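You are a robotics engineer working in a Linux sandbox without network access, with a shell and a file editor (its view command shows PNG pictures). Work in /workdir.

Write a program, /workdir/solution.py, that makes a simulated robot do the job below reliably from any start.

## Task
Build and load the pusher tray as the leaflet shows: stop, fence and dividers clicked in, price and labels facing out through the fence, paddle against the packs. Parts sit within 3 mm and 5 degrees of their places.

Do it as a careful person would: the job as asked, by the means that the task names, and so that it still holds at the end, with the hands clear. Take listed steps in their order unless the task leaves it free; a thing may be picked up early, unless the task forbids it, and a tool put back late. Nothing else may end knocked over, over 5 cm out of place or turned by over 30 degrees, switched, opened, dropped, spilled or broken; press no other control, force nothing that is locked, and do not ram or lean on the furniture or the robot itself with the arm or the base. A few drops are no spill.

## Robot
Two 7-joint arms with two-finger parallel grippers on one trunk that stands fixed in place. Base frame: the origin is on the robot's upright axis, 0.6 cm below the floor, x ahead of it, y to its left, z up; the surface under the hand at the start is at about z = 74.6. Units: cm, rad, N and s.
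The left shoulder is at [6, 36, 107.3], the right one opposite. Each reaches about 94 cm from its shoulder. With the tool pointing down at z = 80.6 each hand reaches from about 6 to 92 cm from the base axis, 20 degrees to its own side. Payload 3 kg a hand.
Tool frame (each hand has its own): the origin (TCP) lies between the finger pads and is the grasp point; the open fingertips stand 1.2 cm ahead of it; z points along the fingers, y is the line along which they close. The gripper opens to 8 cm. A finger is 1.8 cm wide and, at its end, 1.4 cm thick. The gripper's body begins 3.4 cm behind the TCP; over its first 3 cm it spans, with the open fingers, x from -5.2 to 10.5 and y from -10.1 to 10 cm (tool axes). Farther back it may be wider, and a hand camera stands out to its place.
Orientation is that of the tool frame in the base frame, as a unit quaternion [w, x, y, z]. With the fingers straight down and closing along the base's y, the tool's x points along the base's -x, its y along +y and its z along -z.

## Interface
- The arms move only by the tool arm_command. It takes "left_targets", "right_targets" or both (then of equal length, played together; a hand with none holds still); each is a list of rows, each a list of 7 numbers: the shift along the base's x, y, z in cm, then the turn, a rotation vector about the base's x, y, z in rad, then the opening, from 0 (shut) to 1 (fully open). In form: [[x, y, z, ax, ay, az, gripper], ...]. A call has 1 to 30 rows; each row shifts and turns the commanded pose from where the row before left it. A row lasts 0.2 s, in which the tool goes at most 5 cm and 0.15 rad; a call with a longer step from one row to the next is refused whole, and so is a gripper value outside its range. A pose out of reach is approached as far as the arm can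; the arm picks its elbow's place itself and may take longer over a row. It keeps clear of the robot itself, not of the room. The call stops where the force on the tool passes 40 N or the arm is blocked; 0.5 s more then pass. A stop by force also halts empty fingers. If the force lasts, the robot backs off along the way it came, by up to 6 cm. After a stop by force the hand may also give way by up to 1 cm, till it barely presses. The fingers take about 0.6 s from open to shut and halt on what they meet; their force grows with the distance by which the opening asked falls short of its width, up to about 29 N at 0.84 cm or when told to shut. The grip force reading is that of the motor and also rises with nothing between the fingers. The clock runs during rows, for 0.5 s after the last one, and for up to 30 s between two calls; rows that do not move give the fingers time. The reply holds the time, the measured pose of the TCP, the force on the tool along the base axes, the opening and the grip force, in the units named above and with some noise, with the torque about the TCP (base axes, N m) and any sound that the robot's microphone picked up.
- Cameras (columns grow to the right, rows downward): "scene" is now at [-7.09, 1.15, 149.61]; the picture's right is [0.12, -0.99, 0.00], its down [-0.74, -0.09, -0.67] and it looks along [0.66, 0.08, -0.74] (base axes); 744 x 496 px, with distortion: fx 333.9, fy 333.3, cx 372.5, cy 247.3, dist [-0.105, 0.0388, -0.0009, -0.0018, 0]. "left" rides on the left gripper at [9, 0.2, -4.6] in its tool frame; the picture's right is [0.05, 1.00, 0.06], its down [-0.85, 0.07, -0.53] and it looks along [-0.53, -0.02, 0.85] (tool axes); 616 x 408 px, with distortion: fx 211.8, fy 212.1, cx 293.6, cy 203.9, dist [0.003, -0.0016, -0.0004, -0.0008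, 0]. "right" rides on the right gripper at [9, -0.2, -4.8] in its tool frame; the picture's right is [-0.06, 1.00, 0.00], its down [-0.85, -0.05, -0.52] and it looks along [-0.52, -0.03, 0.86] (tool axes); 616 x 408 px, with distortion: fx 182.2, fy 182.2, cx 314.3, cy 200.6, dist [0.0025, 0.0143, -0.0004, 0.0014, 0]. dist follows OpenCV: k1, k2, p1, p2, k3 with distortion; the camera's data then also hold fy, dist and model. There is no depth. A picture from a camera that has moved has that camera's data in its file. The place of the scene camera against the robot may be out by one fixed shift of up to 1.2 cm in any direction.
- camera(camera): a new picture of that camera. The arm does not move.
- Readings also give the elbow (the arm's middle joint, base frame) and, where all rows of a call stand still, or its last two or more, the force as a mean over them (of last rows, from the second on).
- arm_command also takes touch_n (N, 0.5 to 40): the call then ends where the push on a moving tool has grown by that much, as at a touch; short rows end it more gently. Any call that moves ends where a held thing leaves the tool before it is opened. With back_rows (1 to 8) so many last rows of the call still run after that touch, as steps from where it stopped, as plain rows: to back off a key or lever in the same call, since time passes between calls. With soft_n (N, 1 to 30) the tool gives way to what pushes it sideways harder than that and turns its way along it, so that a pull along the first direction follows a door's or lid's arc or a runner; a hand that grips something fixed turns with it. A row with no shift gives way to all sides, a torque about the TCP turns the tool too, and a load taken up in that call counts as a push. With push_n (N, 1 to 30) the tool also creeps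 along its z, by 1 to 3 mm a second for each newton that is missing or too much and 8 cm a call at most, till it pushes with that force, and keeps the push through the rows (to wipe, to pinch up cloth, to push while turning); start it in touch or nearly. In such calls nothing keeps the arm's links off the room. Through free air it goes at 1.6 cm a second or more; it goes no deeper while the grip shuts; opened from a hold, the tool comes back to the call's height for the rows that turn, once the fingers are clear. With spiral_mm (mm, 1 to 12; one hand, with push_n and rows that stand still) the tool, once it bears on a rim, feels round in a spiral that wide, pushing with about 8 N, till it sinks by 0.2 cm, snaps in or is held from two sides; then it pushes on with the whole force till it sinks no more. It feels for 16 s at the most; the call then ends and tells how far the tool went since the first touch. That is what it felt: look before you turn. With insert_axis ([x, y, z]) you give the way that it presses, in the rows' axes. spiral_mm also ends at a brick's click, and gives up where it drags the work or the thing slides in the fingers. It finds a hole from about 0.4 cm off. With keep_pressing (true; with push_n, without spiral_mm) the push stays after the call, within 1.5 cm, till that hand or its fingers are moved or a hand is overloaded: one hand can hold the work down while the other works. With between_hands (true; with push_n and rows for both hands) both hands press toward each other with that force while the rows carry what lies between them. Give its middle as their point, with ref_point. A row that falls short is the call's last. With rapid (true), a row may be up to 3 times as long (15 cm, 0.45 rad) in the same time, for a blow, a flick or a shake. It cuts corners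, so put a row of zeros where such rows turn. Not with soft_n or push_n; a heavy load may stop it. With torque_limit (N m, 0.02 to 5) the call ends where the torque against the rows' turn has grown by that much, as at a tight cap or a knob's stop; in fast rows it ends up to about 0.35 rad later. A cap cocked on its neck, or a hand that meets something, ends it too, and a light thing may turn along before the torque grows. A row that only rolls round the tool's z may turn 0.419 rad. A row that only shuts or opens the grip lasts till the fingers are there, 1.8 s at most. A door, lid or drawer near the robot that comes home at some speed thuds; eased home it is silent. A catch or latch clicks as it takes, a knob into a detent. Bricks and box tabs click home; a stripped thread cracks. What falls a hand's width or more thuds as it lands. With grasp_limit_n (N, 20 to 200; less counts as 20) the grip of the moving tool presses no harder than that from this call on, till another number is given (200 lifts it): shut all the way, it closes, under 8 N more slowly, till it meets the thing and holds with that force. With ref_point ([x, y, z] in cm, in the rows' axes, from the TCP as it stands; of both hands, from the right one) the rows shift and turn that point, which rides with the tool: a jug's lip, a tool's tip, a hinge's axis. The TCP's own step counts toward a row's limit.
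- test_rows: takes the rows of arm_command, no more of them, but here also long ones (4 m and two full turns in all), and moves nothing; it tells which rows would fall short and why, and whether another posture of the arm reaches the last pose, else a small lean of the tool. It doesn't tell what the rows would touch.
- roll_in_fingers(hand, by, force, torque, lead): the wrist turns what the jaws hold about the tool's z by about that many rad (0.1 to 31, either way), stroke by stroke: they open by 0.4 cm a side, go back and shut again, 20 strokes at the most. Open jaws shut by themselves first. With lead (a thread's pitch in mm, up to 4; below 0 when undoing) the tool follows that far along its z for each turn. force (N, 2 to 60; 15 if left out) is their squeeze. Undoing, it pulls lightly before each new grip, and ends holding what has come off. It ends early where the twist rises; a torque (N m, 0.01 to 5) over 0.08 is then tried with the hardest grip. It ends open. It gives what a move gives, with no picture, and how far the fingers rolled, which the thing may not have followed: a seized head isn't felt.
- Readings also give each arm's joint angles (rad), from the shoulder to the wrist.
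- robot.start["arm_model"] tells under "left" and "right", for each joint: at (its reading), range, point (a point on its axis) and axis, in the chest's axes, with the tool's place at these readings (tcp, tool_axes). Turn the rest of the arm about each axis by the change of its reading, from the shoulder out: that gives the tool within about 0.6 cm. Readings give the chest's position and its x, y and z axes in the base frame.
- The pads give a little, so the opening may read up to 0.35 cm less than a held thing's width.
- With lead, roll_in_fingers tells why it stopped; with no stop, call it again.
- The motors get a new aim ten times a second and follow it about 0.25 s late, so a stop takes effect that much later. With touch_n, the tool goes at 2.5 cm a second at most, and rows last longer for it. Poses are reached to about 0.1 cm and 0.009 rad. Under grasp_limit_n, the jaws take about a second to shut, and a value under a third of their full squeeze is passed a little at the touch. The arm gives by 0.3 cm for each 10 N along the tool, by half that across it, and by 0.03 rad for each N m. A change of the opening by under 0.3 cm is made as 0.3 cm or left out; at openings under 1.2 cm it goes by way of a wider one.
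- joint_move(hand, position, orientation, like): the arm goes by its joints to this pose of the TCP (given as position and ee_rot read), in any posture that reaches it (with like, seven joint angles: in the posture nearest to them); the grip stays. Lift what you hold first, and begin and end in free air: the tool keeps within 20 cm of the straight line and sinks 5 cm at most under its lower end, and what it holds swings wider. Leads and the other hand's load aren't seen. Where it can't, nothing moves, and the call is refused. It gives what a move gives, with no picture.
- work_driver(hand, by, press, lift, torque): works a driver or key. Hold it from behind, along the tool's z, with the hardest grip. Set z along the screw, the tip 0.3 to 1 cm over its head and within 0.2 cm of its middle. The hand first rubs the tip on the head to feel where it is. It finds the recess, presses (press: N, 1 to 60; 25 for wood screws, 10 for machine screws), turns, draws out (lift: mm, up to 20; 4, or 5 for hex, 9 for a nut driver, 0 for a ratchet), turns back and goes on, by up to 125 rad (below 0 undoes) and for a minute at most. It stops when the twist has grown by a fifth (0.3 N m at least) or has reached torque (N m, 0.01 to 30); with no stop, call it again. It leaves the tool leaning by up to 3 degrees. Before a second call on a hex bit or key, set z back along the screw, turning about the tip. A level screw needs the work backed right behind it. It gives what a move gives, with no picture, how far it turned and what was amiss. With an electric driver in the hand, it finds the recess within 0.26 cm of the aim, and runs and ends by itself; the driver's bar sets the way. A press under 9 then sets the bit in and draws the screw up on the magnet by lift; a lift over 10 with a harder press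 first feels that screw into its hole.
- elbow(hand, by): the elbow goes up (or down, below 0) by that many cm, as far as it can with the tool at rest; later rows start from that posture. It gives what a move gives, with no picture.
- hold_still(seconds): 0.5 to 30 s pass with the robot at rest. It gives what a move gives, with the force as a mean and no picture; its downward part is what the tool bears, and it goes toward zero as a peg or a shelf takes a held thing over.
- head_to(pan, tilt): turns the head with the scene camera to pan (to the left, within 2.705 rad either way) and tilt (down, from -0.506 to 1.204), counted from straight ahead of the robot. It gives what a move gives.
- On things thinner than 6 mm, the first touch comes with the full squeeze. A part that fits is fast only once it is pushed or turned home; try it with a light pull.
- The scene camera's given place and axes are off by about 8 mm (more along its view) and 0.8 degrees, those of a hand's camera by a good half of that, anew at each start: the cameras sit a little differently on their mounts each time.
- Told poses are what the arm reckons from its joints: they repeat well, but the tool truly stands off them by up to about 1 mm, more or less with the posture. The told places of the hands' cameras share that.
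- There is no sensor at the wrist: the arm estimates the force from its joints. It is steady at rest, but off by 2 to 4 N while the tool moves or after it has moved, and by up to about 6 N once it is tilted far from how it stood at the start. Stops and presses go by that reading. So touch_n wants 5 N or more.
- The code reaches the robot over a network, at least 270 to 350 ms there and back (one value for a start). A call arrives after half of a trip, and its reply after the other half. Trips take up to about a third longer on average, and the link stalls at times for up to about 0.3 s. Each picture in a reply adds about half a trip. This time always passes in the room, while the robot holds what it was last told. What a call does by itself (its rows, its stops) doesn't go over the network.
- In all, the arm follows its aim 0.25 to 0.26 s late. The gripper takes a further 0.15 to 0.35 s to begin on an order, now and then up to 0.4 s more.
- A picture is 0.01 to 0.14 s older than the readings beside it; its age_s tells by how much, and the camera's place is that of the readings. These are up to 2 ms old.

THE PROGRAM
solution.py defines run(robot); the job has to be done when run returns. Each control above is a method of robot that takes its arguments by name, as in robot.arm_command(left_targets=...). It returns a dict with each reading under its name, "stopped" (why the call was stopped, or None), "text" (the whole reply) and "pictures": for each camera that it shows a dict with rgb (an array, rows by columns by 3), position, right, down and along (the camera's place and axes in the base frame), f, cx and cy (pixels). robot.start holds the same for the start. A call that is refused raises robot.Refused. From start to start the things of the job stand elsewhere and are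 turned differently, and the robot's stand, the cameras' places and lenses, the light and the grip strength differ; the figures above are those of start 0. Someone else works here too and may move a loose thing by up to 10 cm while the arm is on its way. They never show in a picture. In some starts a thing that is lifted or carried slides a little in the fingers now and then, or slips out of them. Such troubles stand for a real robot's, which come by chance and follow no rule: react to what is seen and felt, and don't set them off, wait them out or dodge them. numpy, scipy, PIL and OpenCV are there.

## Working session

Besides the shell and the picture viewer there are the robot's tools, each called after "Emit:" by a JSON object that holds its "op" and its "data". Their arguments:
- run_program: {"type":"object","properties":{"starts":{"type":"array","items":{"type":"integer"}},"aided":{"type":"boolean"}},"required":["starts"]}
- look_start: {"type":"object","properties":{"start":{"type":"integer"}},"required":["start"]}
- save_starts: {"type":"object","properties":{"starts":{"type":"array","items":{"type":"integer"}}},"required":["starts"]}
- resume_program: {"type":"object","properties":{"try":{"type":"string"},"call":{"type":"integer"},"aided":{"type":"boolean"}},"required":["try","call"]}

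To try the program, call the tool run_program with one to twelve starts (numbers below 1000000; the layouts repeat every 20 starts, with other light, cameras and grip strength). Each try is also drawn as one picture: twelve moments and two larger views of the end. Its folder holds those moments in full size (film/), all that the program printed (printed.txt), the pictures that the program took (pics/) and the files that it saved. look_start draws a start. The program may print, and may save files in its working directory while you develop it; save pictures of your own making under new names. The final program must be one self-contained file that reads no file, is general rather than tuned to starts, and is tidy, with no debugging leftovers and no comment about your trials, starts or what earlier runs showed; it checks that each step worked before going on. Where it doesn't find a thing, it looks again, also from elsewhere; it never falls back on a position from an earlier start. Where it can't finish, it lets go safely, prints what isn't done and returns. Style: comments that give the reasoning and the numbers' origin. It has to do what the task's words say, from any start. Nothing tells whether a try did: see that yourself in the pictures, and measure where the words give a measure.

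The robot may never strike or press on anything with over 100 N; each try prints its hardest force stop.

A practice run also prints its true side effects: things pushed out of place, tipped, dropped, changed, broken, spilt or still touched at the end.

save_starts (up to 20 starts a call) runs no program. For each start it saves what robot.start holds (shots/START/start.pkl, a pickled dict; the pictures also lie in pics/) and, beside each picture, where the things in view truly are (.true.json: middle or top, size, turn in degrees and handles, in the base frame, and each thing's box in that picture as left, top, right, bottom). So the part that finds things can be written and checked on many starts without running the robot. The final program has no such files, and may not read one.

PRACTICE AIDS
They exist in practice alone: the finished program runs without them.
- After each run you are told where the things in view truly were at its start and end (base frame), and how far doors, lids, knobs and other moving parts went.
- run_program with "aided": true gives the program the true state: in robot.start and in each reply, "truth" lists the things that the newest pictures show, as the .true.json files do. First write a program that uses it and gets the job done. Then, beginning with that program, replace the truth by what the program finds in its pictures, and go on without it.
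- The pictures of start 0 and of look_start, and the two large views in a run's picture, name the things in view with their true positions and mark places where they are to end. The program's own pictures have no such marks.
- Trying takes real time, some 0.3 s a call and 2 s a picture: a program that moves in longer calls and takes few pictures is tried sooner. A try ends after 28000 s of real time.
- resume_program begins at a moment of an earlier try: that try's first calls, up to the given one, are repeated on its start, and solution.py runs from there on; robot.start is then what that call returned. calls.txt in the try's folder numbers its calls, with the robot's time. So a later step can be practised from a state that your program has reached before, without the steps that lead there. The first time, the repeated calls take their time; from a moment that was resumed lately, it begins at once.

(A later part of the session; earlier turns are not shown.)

View /workdir/runs/054_start307/film.png

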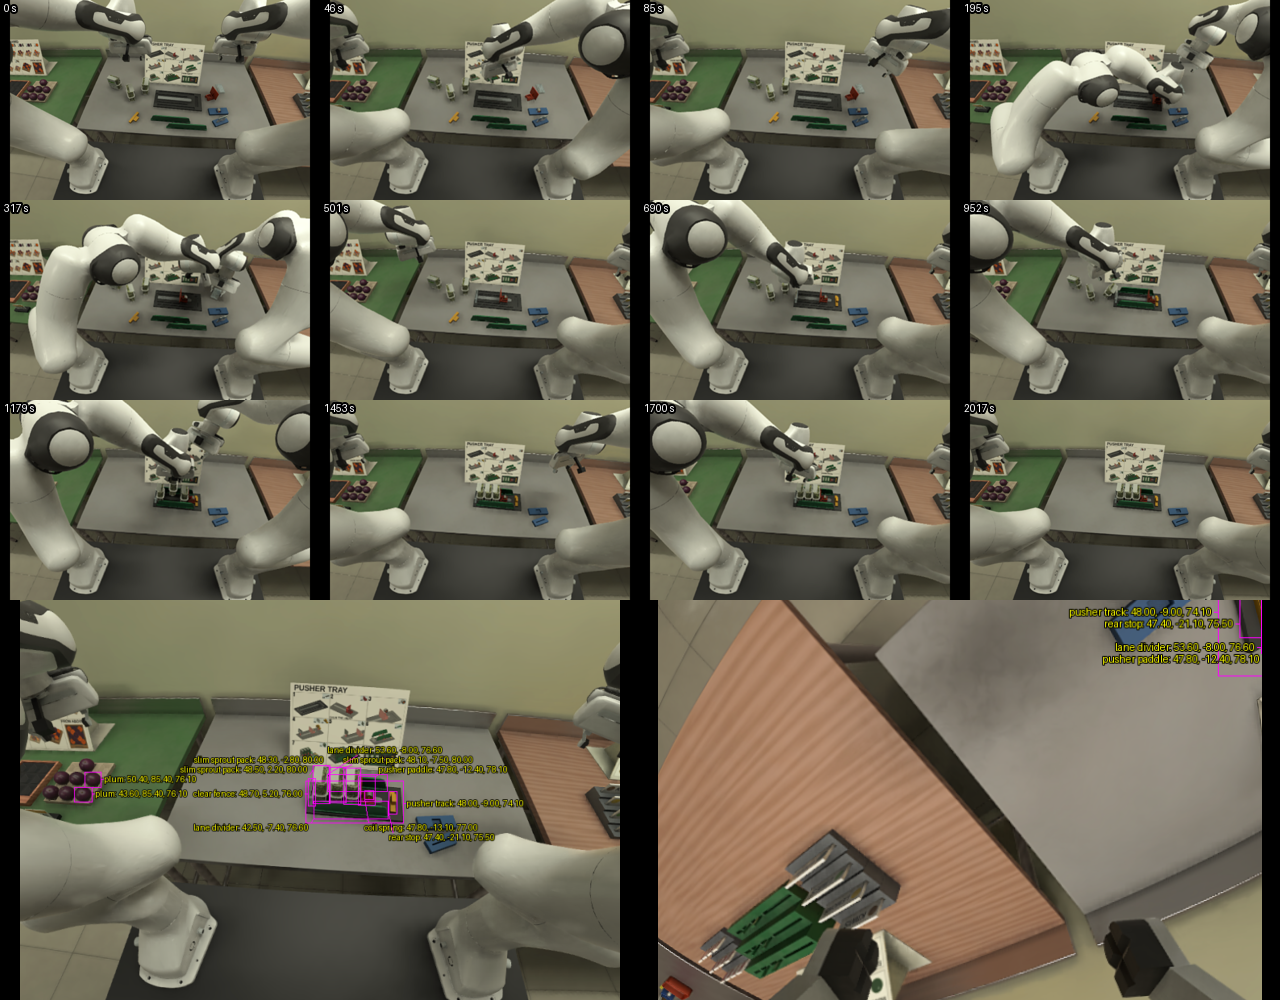

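View /workdir/runs/054_start308/film.png

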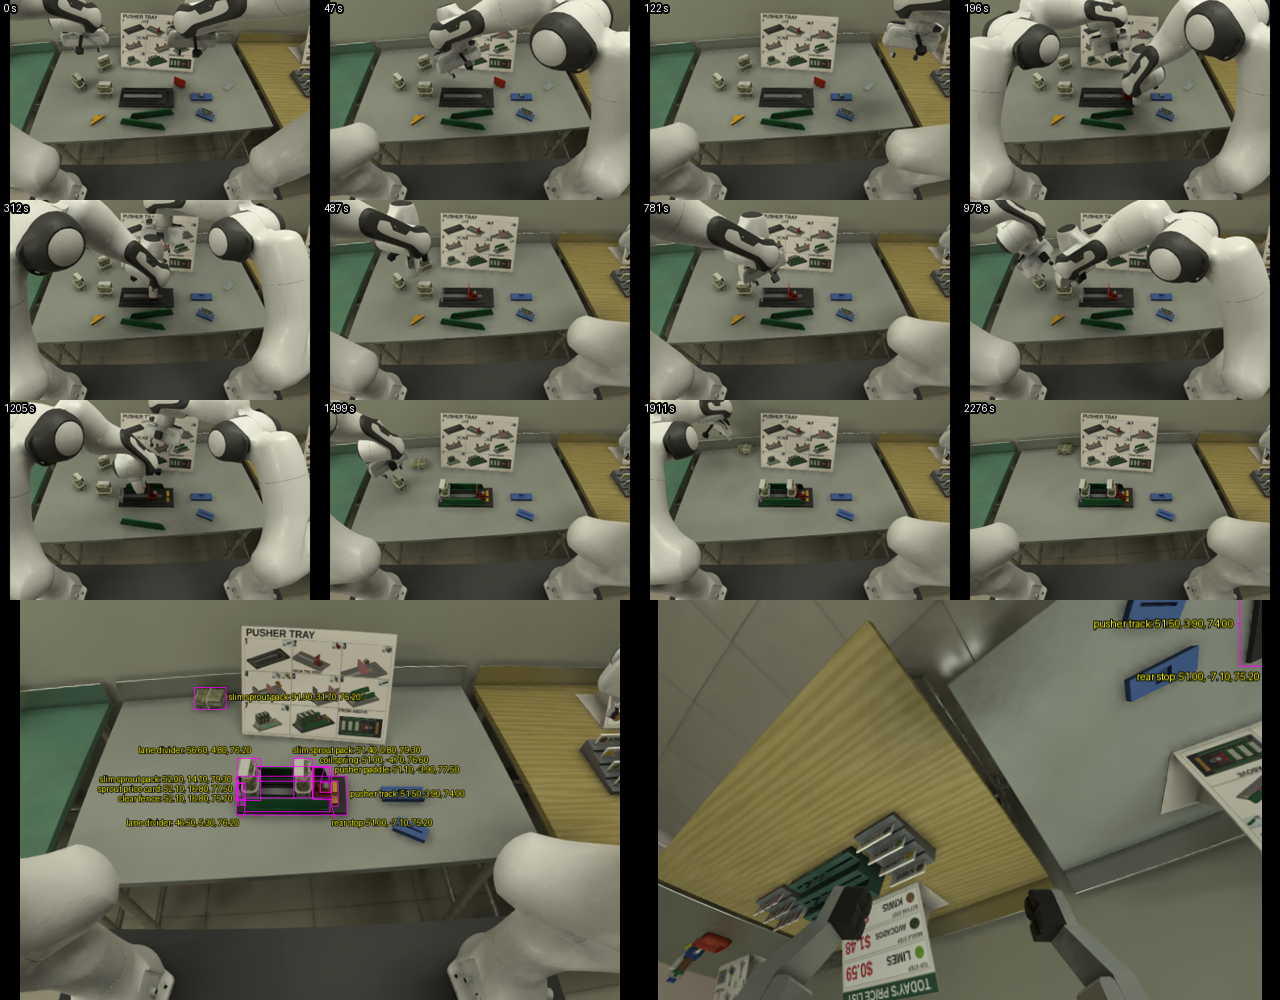

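```bash
cd /workdir && ls runs/054_start307 runs/054_start307/pics | head -20; ls runs/054_start307/pics | wc -l; cat src/g_eyes.py
```

```text
runs/054_start307:
calls.txt
film
film.png
pics
printed.txt
solution.py

runs/054_start307/pics:
000_left.json
000_left.png
000_right.json
000_right.png
000_scene.json
000_scene.png
006_scene.json
006_scene.png
010_left.json
010_left.png
013_left.json
506
# ---------------------------------------------------------------------------------------------
# Looking: where to hold the cameras, and keeping the room's things up to date
# ---------------------------------------------------------------------------------------------

FOUND = 0.5         # the least merit of a thing that is really there
SUPPORTED = 0.4     # the least edge support of a thing that is where it was expected
ROUGHLY = spread((2, 2, 0), (0, 0, 0.2), 0.07)
FROM_AFAR = 12, 8, 5, 3, 2, 2       # reaches for a fit that may begin a centimetre or so off
TRACK_FREEDOM = spread((0.3, 0.3, 0.01), (0.0003, 0.0003, 0.03))
# How much a part can shift and turn where it sits, along its own axes.
PLAY = {PADDLE: ((0.5, 0.05, 0.02), (0.002, 0.002, 0.01)), SPRING: (0.1, 0.01),
        CARD: ((0.1, 0.05, 0.005), (0.02, 0.005, 0.01)), PACK: ((0.3, 0.3, 0.03), (0.005, 0.005, 0.05))}


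class Eyes:
    def __init__(self, robot, room):
        self.robot, self.room = robot, room
        pictures = robot.start["pictures"]
        self.cameras = {name: Camera(name, picture) for name, picture in pictures.items()}
        self.mounts = {arm: inverse(arm.pose) @ told_pose(pictures[arm.name]) for arm in room.arms}

    def picture(self, arm=None):
        """A view from that arm's camera, or from the scene camera."""
        name = arm.name if arm else "scene"
        picture = self.robot.camera(camera=name)["pictures"][name]
        balls = [a.balls(a.pose, a.joints, a.width) for a in self.room.arms]
        return View(self.cameras[name], picture, [(centres[0], radii) for centres, radii in balls],
                    self.area(self.room.footing.mean(axis=0) - 4 * X, 23, 42, 2).reshape(-1, 3))

    def area(self, middle, half_x, half_y, step=0.6):
        return grid((*middle[:2], self.room.table), half_x, half_y, step)

    def look(self, arm, points, bearings, elevation, distance, unlike=()):
        """A view of the points, as nearly as can be along one of the bearings, that steep and from that far.

        It is taken from another side than the views given as unlike.
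        """
        room, points = self.room, np.reshape(points, (-1, 3))
        bearing, steep, extra, nod = np.reshape(np.meshgrid(
            bearings[0] + np.arange(0, 360, 18) * DEG, np.arange(elevation % 12 + 18, 90, 12) * DEG,
            (0, 6, 13, 22), (0, 20 * DEG)), (4, -1))
        level = np.c_[np.cos(bearing), np.sin(bearing), 0 * bearing]
        sight, along = [level * np.cos(a)[:, None] - np.outer(np.sin(a), Z) for a in (steep, steep + nod)]
        eyes = np.tile(np.eye(4), (len(level), 1, 1))
        eyes[:, :3] = np.stack([np.cross(Z, level), np.cross(along, np.cross(Z, level)), along,
                                points.mean(axis=0) - sight * (distance + extra)[:, None]], axis=2)
        tools = eyes @ inverse(self.mounts[arm])
        joints, strain = arm.postures(tools)
        off_bearing = np.arccos(np.cos(np.subtract.outer(bearing, bearings)).max(axis=1))
        costs = 2 * strain + off_bearing / (25 * DEG) + abs(steep / DEG - elevation) / 14 + extra / 8 + nod
        for T in arm.shunned:
            costs += 3 * (np.linalg.norm((tools - T)[:, :3, 3], axis=1) < 6)
        for view in unlike:
            costs += 8 * ramp(np.linalg.norm(sight - unit(points.mean(axis=0) - view.eye), axis=1), 0.9, 0.3)
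        choices = []
        for number in np.argsort(costs):
            if np.isinf(costs[number]) or len(choices) > 5 and costs[number] > sorted(choices)[5][0]:
                break
            if room.passing_gaps(arm, tools[[number]], joints[[number]])[0] > 2.5:
                hidden = self.hidden(points, eyes[number], arm.balls(tools[number], joints[number], OPEN), arm)
                choices.append((costs[number] + 8 * hidden.mean(), number))
        if not arm.load:
            arm.opening = OPEN
        for _, number in sorted(choices)[:6]:
            if room.travel(arm, tools[number], roughly=True):       # the robot may hold it off the other arm
                return self.picture(arm)
        return None

    def hidden(self, points, eye, own_balls, arm):
        """Which points a camera at that pose would not see for the arms or the things."""
        other, place = self.room.other(arm), eye[:3, 3]
        rays, far = unit(points - place), np.linalg.norm(points - place, axis=1)
        hidden = np.zeros(len(points), bool)
        for centres, radii in (own_balls, other.balls(other.pose, other.joints, other.width)):
            ahead = rays @ (centres[0] - place).T
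            across = ((centres[0] - place) ** 2).sum(axis=1) - ahead ** 2
            hidden |= ((across < radii ** 2) & (ahead > 2.5) & (ahead < far[:, None])).any(axis=1)
        for thing in self.room.things:
            if thing.gap(points).min() > 0.05:      # not the one that is being looked at
                back = inverse(thing.pose)
                hidden |= thing.body.hides(carry(back, place), carry(back, points), 0)
        return hidden

    def sweep(self, arm, sights):
        """Views for rows of (point, bearing outward from the shoulder's, elevation, distance), in degrees."""
        self.room.park(self.room.other(arm))
        views = []
        for point, bearing, elevation, distance in sights:
            out = point - arm.shoulder
            views.append(self.look(arm, point, [np.arctan2(out[1], out[0]) + bearing * DEG * arm.side], elevation, distance))
        return [view for view in views if view]

    def nearer_arm(self, point):
        return min(self.room.arms, key=lambda arm: np.linalg.norm(point - arm.shoulder))

    def views_round(self, thing):
        return self.sweep(self.nearer_arm(thing.middle), [(thing.middle, bearing, 55, 22) for bearing in (-50, 10, 70)])

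    def views_of_table(self, round_):
        """Four views by each hand, of the table before the track and beside it; other ones in each round."""
        middle, views = self.room.track.middle, []
        for arm in self.room.arms:
            views += self.sweep(arm, [(middle + (x, y * arm.side, 2), bearing - 35 * round_, elevation, 36 + 4 * round_)
                                      for x, y, bearing, elevation in
                                      ((-17, 6, 20, 78), (14, 30, 0, 65), (0, 32, 50, 60), (-12, 30, 0, 75))])
        return views

    # The first look round

    def find_track_and_leaflet(self):
        """Both are large enough for the scene camera, which tells the hands where they may go."""
        room = self.room
        for head in (None, (0, 0.95), (0.35, 0.85), (-0.35, 0.85)):
            if head:
                self.robot.head_to(pan=head[0], tilt=head[1])
            scene = [self.picture()]
            found = find(Thing(TRACK, 1, np.eye(4)), TRACK.rests[:1], self.area(60 * X, 32, 45, 1), scene, [], ROUGHLY)
            if found and found[0].merit > 0.7 * FOUND:
                room.things = found[:1]
                room.footing = box((-28, 45), 45, (0,)) + room.track.pose[:3, 3]
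                if self.find_leaflet(room.track.middle + box((26,), (-15, 0, 15), (0,)), scene):
                    return
        raise Trouble("the track and the leaflet behind it are not to be seen")

    def find_leaflet(self, spots, views):
        """Seek the leaflet, which has a size of its own, near these spots. Tells whether it was found."""
        room, track = self.room, self.room.things[:1]
        pages = [page.moved(T) for page in [Thing(LEAFLET, scale, np.eye(4)) for scale in (0.97, 1.02, 1.07)]
                 for spot in spots for T in guesses(page, ONE_WAY, (*spot[:2], room.table), views, track, 1)]
        found = ranked(measure(page, views, track, ROUGHLY, FROM_AFAR) for page in pages)
        # Its three columns of drawings are much alike, so a match may be one column off.
        found += [measure(page.moved(page.pose @ shift(y=y * page.scale)), views, track, ROUGHLY, FROM_AFAR)
                  for page in found[:2] for y in (-13, 0, 13)]
        found = [page for page in ranked(found) if page.merit > FOUND and not room.clashes(page, track)]
        note("search", found[0] if found else None, found[0] if found else None)  # DEV
        room.things[1:] = found[:1] or room.things[1:]
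        return bool(found)

    def calibrate(self, round_):
        """Views from all sides give the track's pose and size, the table's height and how the cameras sit."""
        room, close = self.room, []
        track, leaflet = room.things[0], room.things[1:]
        for arm in room.arms:
            close += self.sweep(arm, [(track.middle, bearing + 15 * round_, elevation, distance) for bearing, elevation,
                                      distance in ((-55, 60, 29), (0, 45, 34), (10, 80, 25), (75, 58, 29))])
        views = close + self.views_of_table(0)
        cameras = [self.cameras[arm.name] for arm in room.arms]
        freedom = spread((3, 3, 1.5), (0.001, 0.001, 0.1), 0.07)
        for guess in find(track, TRACK.rests[:1], self.area(track.middle, 14, 14, 1), close, [], ROUGHLY)[:1] + [track]:
            guess = guess.moved(guess.pose)
            fit({guess: freedom}, close, leaflet, (24, 16, 10, 6, 4), cameras)
            # Only the rail tells the track's front from its rear.
            guess = ranked(measure(guess.moved(guess.pose @ way), close, []) for way in TWO_WAYS)[0]
            fit({guess: freedom}, close, leaflet, (4, 3, 2), cameras)
            # Only views from farther off tell a small track from cameras that sit farther back.
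            fit({guess: freedom}, views, leaflet, (7, 5, 4, 3, 3, 2, 2, 2), cameras)
            note("calibrate", track, guess, guess.scale)  # DEV
            if guess.support > 0.6 and len(close) > 5:
                track.resize(guess.scale)
                track.pose = pose(guess.pose[:3, 3]) @ turn(np.arctan2(guess.pose[1, 0], guess.pose[0, 0]) * Z)
                room.table = room.footing[:, 2] = track.pose[2, 3]
                return views
            for owner in [*cameras, *views]:
                owner.error = np.eye(4)
        raise Trouble("the track could not be measured")

    def find_parts(self, views):
        """Find the loose parts, the plainest first, so that each is out of the way of the next search."""
        room = self.room
        missing = [Thing(kind, room.track.scale, np.eye(4)) for kind in
                   (DIVIDER, DIVIDER, PADDLE, STOP, SPRING_HOLDER, CARD_HOLDER, PACK, PACK, PACK, FENCE)]
        for round_ in range(3):
            views = self.views_of_table(round_) if round_ else views
            found = []
            for thing in missing:
                if self.search(thing, self.area(room.track.middle, 34, 56), views):
                    room.things.append(thing)
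                    found.append(thing)
            for thing in found:     # once more, now that it is known what hides what
                self.search(thing, self.area(thing.middle, 1.2, 1.2), views)
                missing.remove(thing)
            if not missing:
                break
        for kind, holder_kind, seat in ((SPRING, SPRING_HOLDER, SPRING_IN_HOLDER), (CARD, CARD_HOLDER, CARD_IN_HOLDER)):
            for holder in room.of_kind(holder_kind):
                room.things.append(Thing(kind, holder.scale, holder.pose @ holder.sized(seat)))
                room.things[-1].base = holder
        if missing:
            raise Trouble("not found: " + ", ".join(thing.kind.name for thing in missing))
        room.footing = np.vstack([carry(thing.pose, thing.body.corners) for thing in room.things])
        room.footing[:, 2], room.unseen = room.table, 0

    # Looking again

    def search(self, thing, area, views, fallen=False, least=FOUND):
        """Seek a thing in an area of the table. Tells whether it was found, with at least that merit.

        Mostly it lies on its usual face; else on another; and if it fell, maybe on or against other things.
        """
        room, rests = self.room, thing.kind.rests
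        usual = rests[int(thing.kind in (FENCE, STOP))]
        others = room.besides(thing)
        found = find(thing, [usual], area, views, others)
        if thing.kind is not TRACK and (fallen or not found or found[0].merit < 0.6):
            for rest in rests:
                for candidate in find(thing, [rest], area, views, others) if rest is not usual else ():
                    candidate.merit -= 0 if fallen else 0.1
                    found.append(candidate)
        if fallen and thing.kind is not TRACK:
            raised = [candidate for rest in rests for candidate in find(thing, [rest], area + LOW * Z, views, others)]
            for candidate in ranked(found)[:5] + ranked(raised)[:3]:
                for start in (candidate, tumbled(candidate, views, others)):
                    tilted = measure(start, views, others, ANYHOW)
                    tilted.merit -= 0.03 if room.propped(tilted, others) else 0.2   # a freer fit is always a little better
                    found.append(tilted)
        for candidate in found:     # what fell may have gone into a socket, which the shapes leave out
            candidate.merit -= room.clashes(candidate, others) * (0.08 if fallen else 1)
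            candidate.merit += 0.02 * fallen * candidate.pose[2, :3] @ thing.pose[2, :3]     # in doubt, the same side is up
        best = next((candidate for candidate in ranked(found) if candidate.support > 0.3), None)    # colour alone deceives
        note("search", thing, best)  # DEV
        if not best or best.merit < least:
            return False
        thing.base = None
        room.move(thing, best.pose)
        return True

    def confirm(self, thing, views):
        """Whether the views show the thing about where it was; if so, its pose is brought up to date."""
        # A part in the tray is measured against the track; a holder need not show as well as what it holds.
        if not views or thing.base and not self.confirm(thing.base, views) and thing.carrier is self.room.track:
            return False
        if thing.kind is TRACK:
            freedom = TRACK_FREEDOM
        elif thing.base:
            freedom = spread(*PLAY.get(thing.kind, (0.1, 0.01)), frame=thing.pose)
        else:
            freedom = ON_TABLE
        # A pack's label, tub and flange have edges some millimetres apart, on any of which a fit can catch.
        offsets = [(0, 0)] + [(0.5, 0), (-0.5, 0), (0, 0.35), (0, -0.35)] * (thing.kind is PACK)
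        others, reaches = [t for t in self.room.things if t is not thing], (6, 4, 3, 2) if thing.base else (10, 6, 4, 3, 2)
        seen = ranked(measure(thing.moved(thing.pose @ shift(*by)), views, others, freedom, reaches) for by in offsets)[0]
        if thing.kind is TRACK and seen.support < 0.76:     # its long edges also fit if it has slid along itself
            slid = ranked(measure(seen.moved(seen.pose @ shift(x)), views, self.room.besides(thing))
                          for x in np.arange(-9, 9.1, 1.5))[0]
            seen = slid if slid.merit > seen.merit + 0.04 and apart(slid.pose, seen.pose)[0] > 0.3 else seen
        note("confirm", thing, seen, seen.merit, facing(seen, views, self.room.besides(thing)))  # DEV
        if seen.support < SUPPORTED or thing.kind is SPRING and thing.base and covering(seen, views, self.room.besides(thing)) < 0:
            return False
        self.room.move(thing, seen.pose)
        return True

    def strayed(self, view):
        """The loose things that this view should show well, and does not."""
        room = self.room
        for thing in room.things:
            if not thing.base and thing.kind not in (LEAFLET, TRACK, SPRING, CARD) and not room.holder(thing):
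                others, points = room.besides(thing), carry(thing.pose, thing.look.points[::4])
                clear = sample(view.uncovered(others, thing.kind.colour), view.project(points)).mean()
                if clear > 0.8 and unit(view.eye - thing.middle)[2] > 0.45:
                    if agreement(thing, [view], others) < 0.25:
                        note("STRAYED", thing, None, agreement(thing, [view], others))  # DEV
                        yield thing

    def locate(self, thing):
        """Find a thing that is not where it was: first from close above that place, then on the whole table.

        Gives the views in which it was found.
        """
        around = np.r_[thing.middle[:2], self.room.table + 2]
        for round_ in range(4):
            if round_ < 2:
                views = self.sweep(self.nearer_arm(around), [(around, bearing + 40 * round_, elevation, 28) for bearing, elevation
                                                             in ((-60, 50), (0, 85), (0, 42), (60, 50))])
                area = self.area(around, 18, 18)
            else:
                views, area = self.views_of_table(round_ - 2), self.area(self.room.track.middle, 34, 56)
            if not views:
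                continue
            if thing.base:
                near, carrier = best_views(thing.middle, views), thing.carrier
                if (self.confirm(carrier, near) or self.search(carrier, area, views)) and self.confirm(thing, near):
                    return views
            # Of the spring's colour there is only its hub to see.
            if self.search(thing, area, views, fallen=True, least=FOUND - 0.08 * (thing.kind is SPRING) - 0.02 * round_):
                return views
            if self.search_nests(thing, views):
                return views
        raise Trouble(f"the {thing.kind.name} is nowhere to be seen")

    def search_nests(self, thing, views):
        """Tells whether the spring or the card has fallen into its holder or its seat, where little of it shows."""
        room = self.room
        nests = {SPRING: [(SPRING_HOLDER, SPRING_IN_HOLDER), (PADDLE, SPRING_IN_PADDLE)],
                 CARD: [(CARD_HOLDER, CARD_IN_HOLDER), (TRACK, CARD_SEAT)]}
        for (kind, seat), way in itertools.product(nests.get(thing.kind, ()), TWO_WAYS):
            base = room.of_kind(kind)[0]
            guess = thing.moved(base.pose @ thing.sized(seat) @ way)
            guess.base, near, others = base, best_views(guess.middle, views), room.besides(thing)
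            fit({guess: spread(*PLAY[thing.kind], frame=guess.pose)}, near or views, others)
            note("nest", thing, guess, (covering if thing.kind is SPRING else facing)(guess, near, others))  # DEV
            if guess.support > SUPPORTED and (covering(guess, near, others) > 0 if thing.kind is SPRING
                                              else agreement(guess, near, others) > 0.4):
                thing.pose, thing.base = guess.pose, base
                return True
        return False

    def find_lost(self):
        """Find what has gone astray, and see whether it has shoved its neighbours."""
        room, done = self.room, []
        while room.lost:
            thing = room.lost[-1]
            views = self.locate(thing)
            done.append(thing)
            for other in room.besides(thing):
                loose = not other.base and not room.holder(other) and other.kind is not LEAFLET
                if loose and other not in done and other.gap(thing.middle) < thing.body.radius + 5:
                    if not self.confirm(other, views):
                        room.lost.append(other)
            room.lost = [other for other in room.lost if other not in done]
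            if thing.kind is FENCE and abs(thing.pose[2, 0]) < 0.5:
                self.read_mark(thing)

    def read_mark(self, thing):
        """Look from low down at a face of the standing card or fence, to see how it is turned. Tells whether it is there."""
        arm, normal = self.nearer_arm(thing.middle), thing.pose[:3, :3] @ thing.kind.mark.normal
        self.room.park(self.room.other(arm))
        bearings = np.arctan2(normal[1], normal[0]) + np.array([0, np.pi])
        for _ in range(3):
            view = self.look(arm, carry(thing.pose, thing.look.points[::6]), bearings, 40 if thing.kind is CARD else 30, 18)
            if not view or not self.confirm(thing, [view]):
                return False
            if facing(thing, [view], self.room.besides(thing)) > 0.2:
                break
            arm.shunned.append(arm.pose)
        return True

    def watch(self, arm, thing, unlike=()):
        """A hand's own camera sees a flat part edge on; so the other hand looks at its face, if it can."""
        bearings = np.arctan2(arm.pose[1, 1], arm.pose[0, 1]) + np.array([25, -25, 155, -155]) * DEG
        points = carry(thing.pose, thing.look.points[::max(1, len(thing.look.points) // 30)])
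        view = self.look(self.room.other(arm), points, bearings, 35, 22, unlike)
        if arm.load:
            arm.check_load()
        return [view] if view else []

    def views_at_hand(self, arm, thing):
        return self.watch(arm, thing) + [self.picture(arm)]

    def fit_load(self, arm, start, give, views, with_track=False):
        """Copies of the load and the track, fitted to the views; the load may slide by about give from its start."""
        load, track = arm.load.moved(start), self.room.track.moved(self.room.track.pose)
        turning = give / 4 * (load.kind is not SPRING)      # it is round, so that its turn neither shows nor matters
        slip = spread((give, 0.05, give), (0.015, turning, 0.015), frame=arm.pose)
        slip[:3, 3:6] = np.cross(slip[3:6, 3:6].T, (start - arm.pose)[:3, 3]).T     # it turns about the pads
        others = [t for t in self.room.things[1:] if t is not arm.load]
        fit({load: slip, track: TRACK_FREEDOM} if with_track else {load: slip}, views, others, (7, 4, 3, 2, 2))
        return load, track

    def likeliest_slide(self, arm, unmoved, views):
        """A copy of the load where it best fits the views if it has slid away from the unmoved pose."""
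        load = arm.load
        turned = [arm.pose @ turn(angle * (load.kind is not SPRING) * Y) @ arm.hold for angle in np.arange(-15, 16) * 6 * DEG]
        # Its colour finds it from far off; its edges, from within half a centimetre.
        offsets = lattice(3, 0, 3) @ arm.pose[:3, :3].T
        scores = match(load, turned, offsets, views, [t for t in self.room.things if t is not load])
        number, offset = np.unravel_index(scores.argmax(), scores.shape)
        starts = [pose(offsets[offset]) @ turned[number]]
        starts += [pose(arm.pose[:3, :3] @ (0.9 * x, 0, 0.9 * z)) @ T for x in range(-5, 6) for z in range(-5, 6)
                   for T in (turned[15:16] if (x + z) % 2 or max(abs(x), abs(z)) > 2 else turned[13:18:2])]
        fits = [self.fit_load(arm, T, 0.45, views)[0] for T in [load.pose, *filter(arm.could_hold, starts)]]
        for slid in fits:       # long slides are rare, and upward ones rarer
            distance, angle = slid.off(unmoved.pose)
            doubt = 0.01 * distance + np.clip(0.15 * (slid.middle - unmoved.middle)[2], 0, 0.1)
            slid.merit = slid.support - doubt if distance > 0.35 or angle > 5 * DEG else 0
        return ranked(fits)[0]

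    def measure_load(self, arm, views, with_track):
        """See how the load sits in the fingers, in which it may have slid. Tells whether it was seen.

        While that is in doubt, views from other sides are added. The track is measured in the same
        views, so that errors of the cameras' poses cancel.
        """
        room, load = self.room, arm.load
        for count in range(1, 4):
            unmoved = self.fit_load(arm, load.pose, 0.15, views)[0]
            slid = self.likeliest_slide(arm, unmoved, views)
            lead = unmoved.support + 0.06 / count - slid.merit        # most loads don't slide
            seen = unmoved if lead > 0 else slid
            note("weigh", load, seen, unmoved.support, slid.support, len(views))  # DEV
            if count == 3 or seen.support > 0.52 and (lead > 0.1 or lead < -0.1 and count > 1):
                break
            views += [new for new in self.watch(arm, load, views) if all(apart(new.pose, old.pose)[0] > 2 for old in views)]
        seen, track = self.fit_load(arm, seen.pose, 0.15, views, with_track)
        note("load", load, seen, unmoved.support, track.support if with_track else 0)  # DEV
        if seen.support < SUPPORTED or with_track and track.support < SUPPORTED:
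            return False
        if load.kind is CARD and facing(seen, views, room.besides(load)) < -0.2:
            seen.pose = seen.pose @ CARD.mark.flip
        arm.hold = inverse(arm.pose) @ seen.pose
        room.move(load, seen.pose)
        room.move(room.track, track.pose)
        return True
```

```bash
cd /workdir && cat src/h_hands.py; ls dev
```

```text
# ---------------------------------------------------------------------------------------------
# Handling: taking, carrying, setting down and pressing
# ---------------------------------------------------------------------------------------------

GENTLE, FIRM = 20, 200      # limits of the grip's force: the least there is, and none
OVER = 2.5          # a load is looked at this far above the highest thing that it is to pass
PROUD = 0.42        # till it is pressed, a part stands up to 0.3 above its socket's floor; on the rim, 0.6


class Hands:
    def __init__(self, room, eyes):
        self.room, self.eyes = room, eyes
        self.misses = collections.Counter()     # how often each part has not gone into its seat
        self.false_alarms = collections.defaultdict(list)   # from where each thing seemed gone, and was not
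        self.in_the_way = None      # what is being set aside

    def clear_above(self, tool, least=4):
        """The tool pose raised till the whole hand is above anything that may stand on the table."""
        centres, radii = hand_balls(tool, OPEN)
        return up(max(self.room.table + TALLEST + 0.5 - (centres[..., 2] - radii).min(), least), tool)

    def back_off(self):
        """After a mishap: note what has slipped out, and lift the hands off whatever they are near."""
        room = self.room
        for arm in room.arms:
            if arm.load and not arm.holding():
                room.lost.append(arm.load)
                arm.load = None
            if not arm.load and arm.width < OPEN - 0.5:
                arm.set_opening(min(arm.width + 1.5, OPEN))
            if arm.pose[2, 3] < room.table + 2 * TALLEST and room.passing_gaps(arm, [arm.pose], arm.joints)[0] < 1:
                arm.feel(up(3.5, arm.aim), step=0.4, force=12)

    def start_over(self):
        """Before a step is tried: find what is lost, and put down what is only held to get it out of the way."""
        self.eyes.find_lost()
        if self.in_the_way and self.room.holder(self.in_the_way):
            self.set_aside(self.in_the_way)
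        self.in_the_way = None

    def opening_for(self, tool, thing, width, spare):
        """The widest opening, up to so much more than the thing's width, that its neighbours allow."""
        openings = np.minimum(width + np.linspace(spare, SLACK, 5), OPEN)
        gaps = self.room.gaps_to([t for t in self.room.things if t is not thing], *hand_balls([tool] * 5, openings))
        return openings[np.argmax(gaps >= min(0.4, gaps[-1] - 0.01))]

    def still_there(self, arm, thing):
        """Look whether the thing and its neighbours are as planned; find them again if they are not."""
        view, planned = self.eyes.picture(arm), thing.pose
        lost = [other for other in self.eyes.strayed(view) if other is not thing.carrier]
        # From some sides a thing's edges hardly show; then its colour has to do.
        if not self.eyes.confirm(thing, [view]) and agreement(thing, [view], self.room.besides(thing)) < 0.6:
            lost.append(thing)
        lost = {other: other.pose for other in lost
                if all(np.linalg.norm(view.eye - eye) > 5 for eye in self.false_alarms[other])}
        distance, angle = thing.off(planned)
        if not lost and distance < 1 and angle < 12 * DEG:
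            return True
        self.room.lost += lost
        arm.go(self.clear_above(arm.aim), pace=0.5)
        self.eyes.find_lost()
        for other, before in lost.items():
            if other.off(before)[0] < 1:
                self.false_alarms[other].append(view.eye)
        return False

    def grip(self, thing, move):
        """Shut the fingers on the thing. Tells whether it was still where the move was planned for."""
        room, arm, held = self.room, move.arm, self.room.holder(thing)
        # The hand comes in as steeply as its pads allow, from where the fingertips are 1 cm clear of the thing.
        closing = move.grasp[:3, 1]
        back = unit(thing.pose[2, :3] - closing * (thing.pose[2, :3] @ closing))
        near = pose(back * max(((thing.body.corners - move.grasp[:3, 3]) @ back).max() + FINGERTIP + 1, 2)) @ move.grasp
        if not held:
            room.park(room.other(arm))
        arm.opening = OPEN
        room.bring(arm, self.clear_above(thing.pose @ near, 1.5), [thing.pose @ move.grasp])
        if not held and not self.still_there(arm, thing):
            return False
        touched = False
        if apart(arm.aim, thing.pose @ near)[0] > 2:
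            touched = arm.feel(thing.pose @ near, step=0.5, force=8)
            if not touched and not self.still_there(arm, thing):
                return False
        tool = thing.pose @ move.grasp
        if not touched:
            arm.opening = self.opening_for(tool, thing, move.width, 2.4)
            arm.go(thing.pose @ near, pace=0.3)
            lying = thing.kind is DIVIDER and move.width > 1    # it is so low that the fingers need all the depth there is
            if arm.feel(arm.aim_for(up(-0.5 * lying, tool)), step=0.25):
                touched = arm.pose[2, 3] > tool[2, 3] + 0.35 + 0.3 * lying
                arm.go(up(0.1, arm.aim))
        if not touched:
            if move.width < 0.7:        # a thin thing is met with the full squeeze, so the jaws get no run-up
                arm.set_opening(1.2)
            arm.set_opening(0, grasp_limit_n=GENTLE if thing.kind is PACK else FIRM)
        note("grip", thing, None, touched, arm.width, move.width, *step_between(tool, arm.pose)[:3])  # DEV
        taper = PACK_TAPER * (thing.kind is PACK)
        if touched or not max(move.width - taper - 0.45, move.width / 3) < arm.width < move.width + 0.2:
            arm.shunned.append(tool)
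            room.lost += [] if held else [thing]
            raise Trouble(f"the fingers missed the {thing.kind.name}")
        if taper and (arm.width < move.width - taper / 2) != (move.grasp[2, 3] < thing.body.middle[2]):
            thing.pose = thing.pose @ shift(z=thing.body.high[2]) @ turn(np.pi * Y)     # its ends look much alike
            raise Trouble("by its width, the pack lies the other way up")
        # The jaws have centred and squared the thing between them.
        arm.hold = pose((inverse(arm.pose) @ tool)[:3, 3] * [1, 0, 1]) @ move.hold
        arm.load, arm.gripped, thing.base = thing, arm.width, None
        return True

    def fetch(self, thing, goals, lift=3.5):
        """Get the thing into a hand that can take it to a goal; goals() gives them and their drawbacks."""
        room = self.room
        for _ in range(10):
            held = room.holder(thing)
            move = plan(room, thing, *goals(), room.movable_for(thing))
            if not move:
                if not held and thing.kind is not CARD:
                    self.nudge(thing)
                raise Trouble(f"there is no way to take the {thing.kind.name} to its place as it lies")
            note("plan", thing, None, plan.cost[0], move.arm.side, move.final, len(move.blockers))  # DEV
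            if move.blockers:
                self.set_aside(move.blockers[0])
                continue
            if not held:
                if not self.grip(thing, move):
                    continue
                move.arm.go(up(lift, move.arm.aim), pace=0.2)
                move.arm.check_load()
            if move.final:
                return move
            (self.hand_over if move.taker else self.set_down)(move)
        raise Trouble(f"could not get hold of the {thing.kind.name}")

    def set_aside(self, thing):
        def goals():
            places = self.room.resting_places(thing)
            return places, [self.room.crowding(thing, T) + 2 * DETOUR * (1 - T[2, 2]) for T in places]     # best upright

        self.in_the_way = thing
        self.set_down(self.fetch(thing, goals))
        self.in_the_way = None

    def get_rid_of_load(self, arm):
        """Leave the load on a free spot, or failing that on whatever is under it."""
        try:
            self.set_aside(arm.load)
        except Trouble:
            if arm.load:
                arm.feel(up(self.room.table - arm.aim[2, 3], arm.aim), step=0.3)
                self.release(arm, arm.load.pose)

    def tool_for(self, arm, place, short=0.2):
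        """The tool pose that puts the load at that place, or little short of it, however it now sits in the fingers."""
        tool, grasp = place @ inverse(arm.hold), Grasps([(inverse(arm.hold), arm.width - SLACK / 2, 0)])
        costs = grasp_costs(self.room, arm.load, grasp, [up(short, place)])
        if np.isinf(costs[0, self.room.arms.index(arm), 0]) or apart(arm.pose, tool)[1] > 25 * DEG:
            raise Trouble(f"the {arm.load.kind.name} does not sit in the fingers as planned")
        return tool

    def set_down(self, move):
        room, arm, thing = self.room, move.arm, move.arm.load
        tool = move.place @ inverse(arm.hold)
        room.bring(arm, up(OVER, tool), [tool])
        self.eyes.measure_load(arm, self.eyes.views_at_hand(arm, arm.load), with_track=False)
        tool = self.tool_for(arm, move.place, short=1.5)
        room.make_way(arm, [tool])
        arm.go(up(OVER - 0.5, tool), pace=0.3)
        if not arm.feel(up(0.5, tool), step=0.3):
            arm.feel(arm.aim_for(up(-1.5, tool)))
        note("down", thing, None, arm.pose[2, 3] - tool[2, 3])  # DEV
        if arm.pose[2, 3] > tool[2, 3] + 1.5:
            arm.shunned.append(tool)
            raise Trouble(f"something lies where the {thing.kind.name} was to be set down")
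        self.release(arm, move.place)
        if thing.kind is PADDLE and move.place[2, 2] < -0.5:    # it has toppled
            self.eyes.locate(thing)

    def hand_over(self, move):
        arm, thing = move.arm, move.arm.load
        self.room.bring(arm, move.place @ inverse(arm.hold))
        if not self.eyes.measure_load(arm, self.eyes.views_at_hand(arm, arm.load), with_track=False):
            arm.shunned.append(arm.pose)
            raise Trouble(f"the {thing.kind.name} is not to be made out in the fingers")
        self.grip(thing, move.taker)
        arm.load = None
        arm.set_opening(OPEN)
        arm.go(arm.aim @ shift(z=-7), pace=0.3)

    def release(self, arm, place, base=None):
        """Let go of the load, which then lies at that place, and take the hand up."""
        arm.check_load()
        thing, arm.load = arm.load, None
        thing.base = base
        self.room.move(thing, place)
        arm.set_opening(self.opening_for(arm.pose, thing, arm.width, 1.6))
        self.lift_off(arm)

    def lift_off(self, arm):
        arm.go(up(2, arm.aim), pace=0.15)
        self.room.make_way(arm, [self.clear_above(arm.aim)])
        arm.go(self.clear_above(arm.aim), pace=0.5)

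    def hold_over(self, arm, base, seat, depth):
        """Bring the load above its seat in the base, and measure both with both hands' cameras."""
        room, eyes, watcher = self.room, self.eyes, self.room.other(arm)
        for _ in range(3):
            tool = base.pose @ seat @ inverse(arm.hold)
            room.bring(arm, up(depth + OVER, tool), [up(depth, tool)])
            views = eyes.views_at_hand(arm, arm.load)
            if not eyes.confirm(room.track, views):
                eyes.search(room.track, eyes.area(room.track.middle, 14, 14, 1), views)
            elif not eyes.measure_load(arm, views, with_track=True):
                watcher.shunned.append(watcher.pose)
            elif np.linalg.norm((base.pose @ seat @ inverse(arm.hold) - tool)[:2, 3]) < 3:
                if base is not room.track:
                    eyes.confirm(base, views)
                return
        raise Trouble(f"the {arm.load.kind.name} is not to be made out in the fingers")

    def lower_into(self, arm, place, depth, across):
        """Lower the load, by feel, that deep between its guides to its place.

        If it has landed on their rim more than once, it is tried a little aside along across, its own axis.
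        """
        load = arm.load
        aside = (0, 0, 0.12, -0.12, 0.24, -0.24)[self.misses[load] % 6]
        tool = pose(aside * place[:3, :3] @ across) @ self.tool_for(arm, place)
        self.room.make_way(arm, [up(depth, tool), up(depth / 2, tool), tool])
        arm.go(up(depth + OVER - 0.5, tool), pace=0.3)

        def height():
            arm.check_load()
            return arm.pose[2, 3] - tool[2, 3]

        touched = arm.feel(arm.aim_for(up(depth + 0.5, tool)), step=0.4)
        if not touched:
            arm.settle(up(depth + 0.5, tool))
            touched = depth > 1.5 and (arm.feel(arm.aim_for(up(depth - 0.7, tool)))
                                       or arm.feel(arm.aim_for(up(0.5, tool)), step=0.35))
        touched = touched or arm.feel(arm.aim_for(up(-0.8, tool)))
        note("lower", load, None, aside, *step_between(tool, arm.pose)[:3], touched)  # DEV
        if PROUD < height() < depth + 0.35:     # any higher, it must have slid down in the fingers
            self.wiggle(arm)
            arm.feel(up(-height() - 0.5, arm.aim))
            note("wiggled", load, None, *step_between(tool, arm.pose)[:3])  # DEV
        if height() > PROUD or height() < -0.35 and self.misses[load] < 2:
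            self.misses[load] += 1
            arm.go(up(max(depth + 0.6 - height(), 0.5), arm.aim), pace=0.15)
            raise Trouble(f"the {load.kind.name} does not go into its seat")

    def wiggle(self, arm):
        """Friction can hold a part on the bevel of its seat: circle and twist by a millimetre, under about 3 N."""
        about, twist = pose(arm.load.middle), 0.12 / arm.load.body.radius
        start = up(-0.12, arm.aim)
        arm.go(*[shift(0.12 * np.cos(a), 0.12 * np.sin(a)) @ about @ turn(twist * np.sin(1.5 * a) * Z) @ inverse(about) @ start
                 for a in np.arange(0, 720, 45) * DEG], start)

    def reach(self, thing, options):
        """Choose where the shut fingertips go, from options (their poses in a frame, that frame's path, drawback).

        Gives the arm, and the tool's poses along the path.
        """
        room, choices, loose = self.room, [], self.room.movable_for(thing)
        moving_too = [t for t in room.things if t.base is thing or thing.kind is PADDLE and t.kind is PACK and t.base]
        for grasps, path, drawback in options:
            costs = drawback + sum(grasp_costs(room, thing, grasps, places, movable, slant=0.7).max(axis=0, initial=0)
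                                   for places, movable in ((path[:1], loose), (path[1:], loose + moving_too)))
            costs += [[np.dot(apart(arm.pose, path[0] @ T), (0.002, 0.1)) for T in grasps.tools] for arm in room.arms]
            arm, grasp = np.unravel_index(costs.argmin(), costs.shape)
            choices.append((costs.min(), room.arms[arm], [T @ grasps.tools[grasp] for T in path]))
        cost, arm, tools = min(choices, key=lambda choice: choice[0], default=[np.inf] * 3)
        note("reach", thing, None, cost)  # DEV
        if np.isinf(cost):
            raise Trouble(f"no hand can get at the {thing.kind.name}")
        for pack in loose:
            if room.gaps_to([pack], *hand_balls(tools, SLACK)).min() < BRUSHING:
                self.set_aside(pack)
        return arm, tools

    def touch(self, arm, tools):
        """Set the shut fingertips down at the first of these tool poses. Tells how much too high they met something."""
        arm.opening = 0
        self.room.bring(arm, up(OVER, tools[0]), tools)
        if not arm.feel(arm.aim_for(up(0.5, tools[0])), step=0.4):
            arm.feel(arm.aim_for(up(-0.8, tools[0])))
        note("touch", None, None, *step_between(tools[0], arm.pose)[:3])  # DEV
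        return arm.pose[2, 3] - tools[0][2, 3]

    def push_paddle(self, paddle, to):
        """Push the paddle along the rail to that x. Gives the arm, and the tool's pose when it touches the paddle."""
        room, eyes, track = self.room, self.eyes, self.room.track
        side = np.sign(room.along(paddle) - to)
        point = ON_PLATE if side < 0 else ON_SPRING if any(t.base is paddle for t in room.things) else ON_CUP
        path = [paddle.pose, track.pose @ shift(to, 0, SLAB_TOP * track.scale)]
        arm, tools = self.reach(paddle, [(Grasps(pushes_on(paddle, point)), path, 0)])
        arm.opening = 0
        room.bring(arm, self.clear_above(tools[0]), tools)
        if not eyes.confirm(paddle, eyes.views_at_hand(arm, paddle)):
            room.lost.append(paddle)
        tool = paddle.pose @ inverse(path[0]) @ tools[0]
        room.make_way(arm, [up(5, tool), *tools])
        if room.lost or apart(tool, tools[0])[0] > 1 or arm.feel(arm.aim_for(tool), step=0.4):
            arm.shunned.append(tool)
            raise Trouble("the paddle is not where it was")
        slack, stood = RUN_UP, track.pose
        # The track is so light that a paddle that sticks would take it along unfelt: each stroke is checked by eye.
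        for most in (2.5, 4, 4, 4, 4, 4):
            left = side * (room.along(paddle) - to)
            if left < 0.06:
                break
            stroke, before = min(left - 0.3 * (left > 0.6) - 0.3 * slack, most), arm.pose
            arm.feel(arm.aim_for(pose(-side * (slack + stroke) * track.pose[:3, 0]) @ before), min(stroke / 4, 0.25) + 0.05, 12)
            expected = paddle.moved(pose(step_between(before, arm.pose)[:3] + side * slack * track.pose[:3, 0]) @ paddle.pose)
            views = eyes.views_at_hand(arm, paddle) if room.other(arm).parked() else [eyes.picture(a) for a in room.arms]
            eyes.confirm(track, views)
            room.slide(paddle, room.along(expected))
            seen, slack = eyes.confirm(paddle, views), 0
            note("pushed", paddle, None, stroke, side * (room.along(paddle) - to), *arm.force)  # DEV
            if not seen or side * (room.along(paddle) - to) > left - stroke + 1:
                room.lost.append(paddle)
                break
            # The hand hides too much of the track's ends for a small shift of theirs to be believed.
            expected.pose = paddle.pose
            room.move(track, stood)
            room.slide(paddle, room.along(expected))
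        tool = pose(-side * slack * track.pose[:3, 0]) @ arm.pose
        arm.go(pose(side * (RUN_UP - slack) * track.pose[:3, 0]) @ arm.aim, pace=0.1)
        self.lift_off(arm)
        if room.lost:
            raise Trouble("the paddle does not slide along the rail")
        return arm, tool

    def push_on(self, arm, tool, way, stroke):
        """Go back to the tool pose at which a push ended, and push that way by that stroke. Gives the new such pose."""
        start = pose(-RUN_UP * way) @ tool
        arm.opening = 0
        self.room.bring(arm, self.clear_above(start), [start])
        if arm.feel(arm.aim_for(start), step=0.4):
            raise Trouble("the fingertips do not get behind the paddle")
        arm.settle(start)
        for _ in range(8):      # a move may end a millimetre too far, so each takes only a share of what is left
            left = stroke - step_between(tool, arm.pose)[:3] @ way
            if left < 0.05 or arm.feel(pose(0.65 * left * way) @ arm.aim, 0.15, 12):
                break
        tool = arm.pose
        arm.go(arm.aim_for(start), pace=0.1)
        self.lift_off(arm)
        return tool

    def nudge(self, thing):
        """Tip up a thing that the fingers can't get round, or drag it into the open."""
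        self.room.lost.append(thing)
        self.room.stuck[thing].append(thing.middle)
        arm, tools = self.reach(thing, nudges(self.room, thing))
        self.touch(arm, tools)
        arm.go(*[up(-0.3, stepped(arm.aim, step_between(tools[0], T))) for T in tools], pace=0.15)     # with about 8 N
        note("nudged", thing, None, *apart(tools[0], tools[-1]), *arm.force)  # DEV
        arm.go(arm.aim @ shift(z=-3), pace=0.2)
        arm.go(self.clear_above(arm.aim), pace=0.5)

    def press(self, thing, point, clicked):
        """Press on a point of the thing's top, harder and harder till clicked()."""
        arm, tools = self.reach(thing, [(presses_on(pose(point)), [thing.pose], 0)])
        height, tool = self.touch(arm, tools), arm.aim
        if abs(height) < 0.45:
            # The arm gives about 1 cm for 28 N, so each step adds some 6 N; the robot stops at 40 N.
            for _ in range(7):
                if clicked() or arm.force[2] > 32 or arm.go(up(-0.22, arm.aim)):
                    break
        note("pressed", thing, None, clicked(), *arm.force, *step_between(tool, arm.pose)[:3])  # DEV
        arm.go(up(1, tool), pace=0.15)
        arm.go(self.clear_above(tool), pace=0.5)
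base.py
build.sh
c.py
drop.py
e1.py
e2.py
e3.py
e4.py
e5.py
e6.py
ed.py
end.py
exp1.py
final.sh
head.txt
lib.py
m1.py
m2.py
m3.py
m4.py
mkres.py
mont.py
n.sh
near.py
rec.py
show.py
tr.sh
truth.py
vis0.py
wrap.py
```

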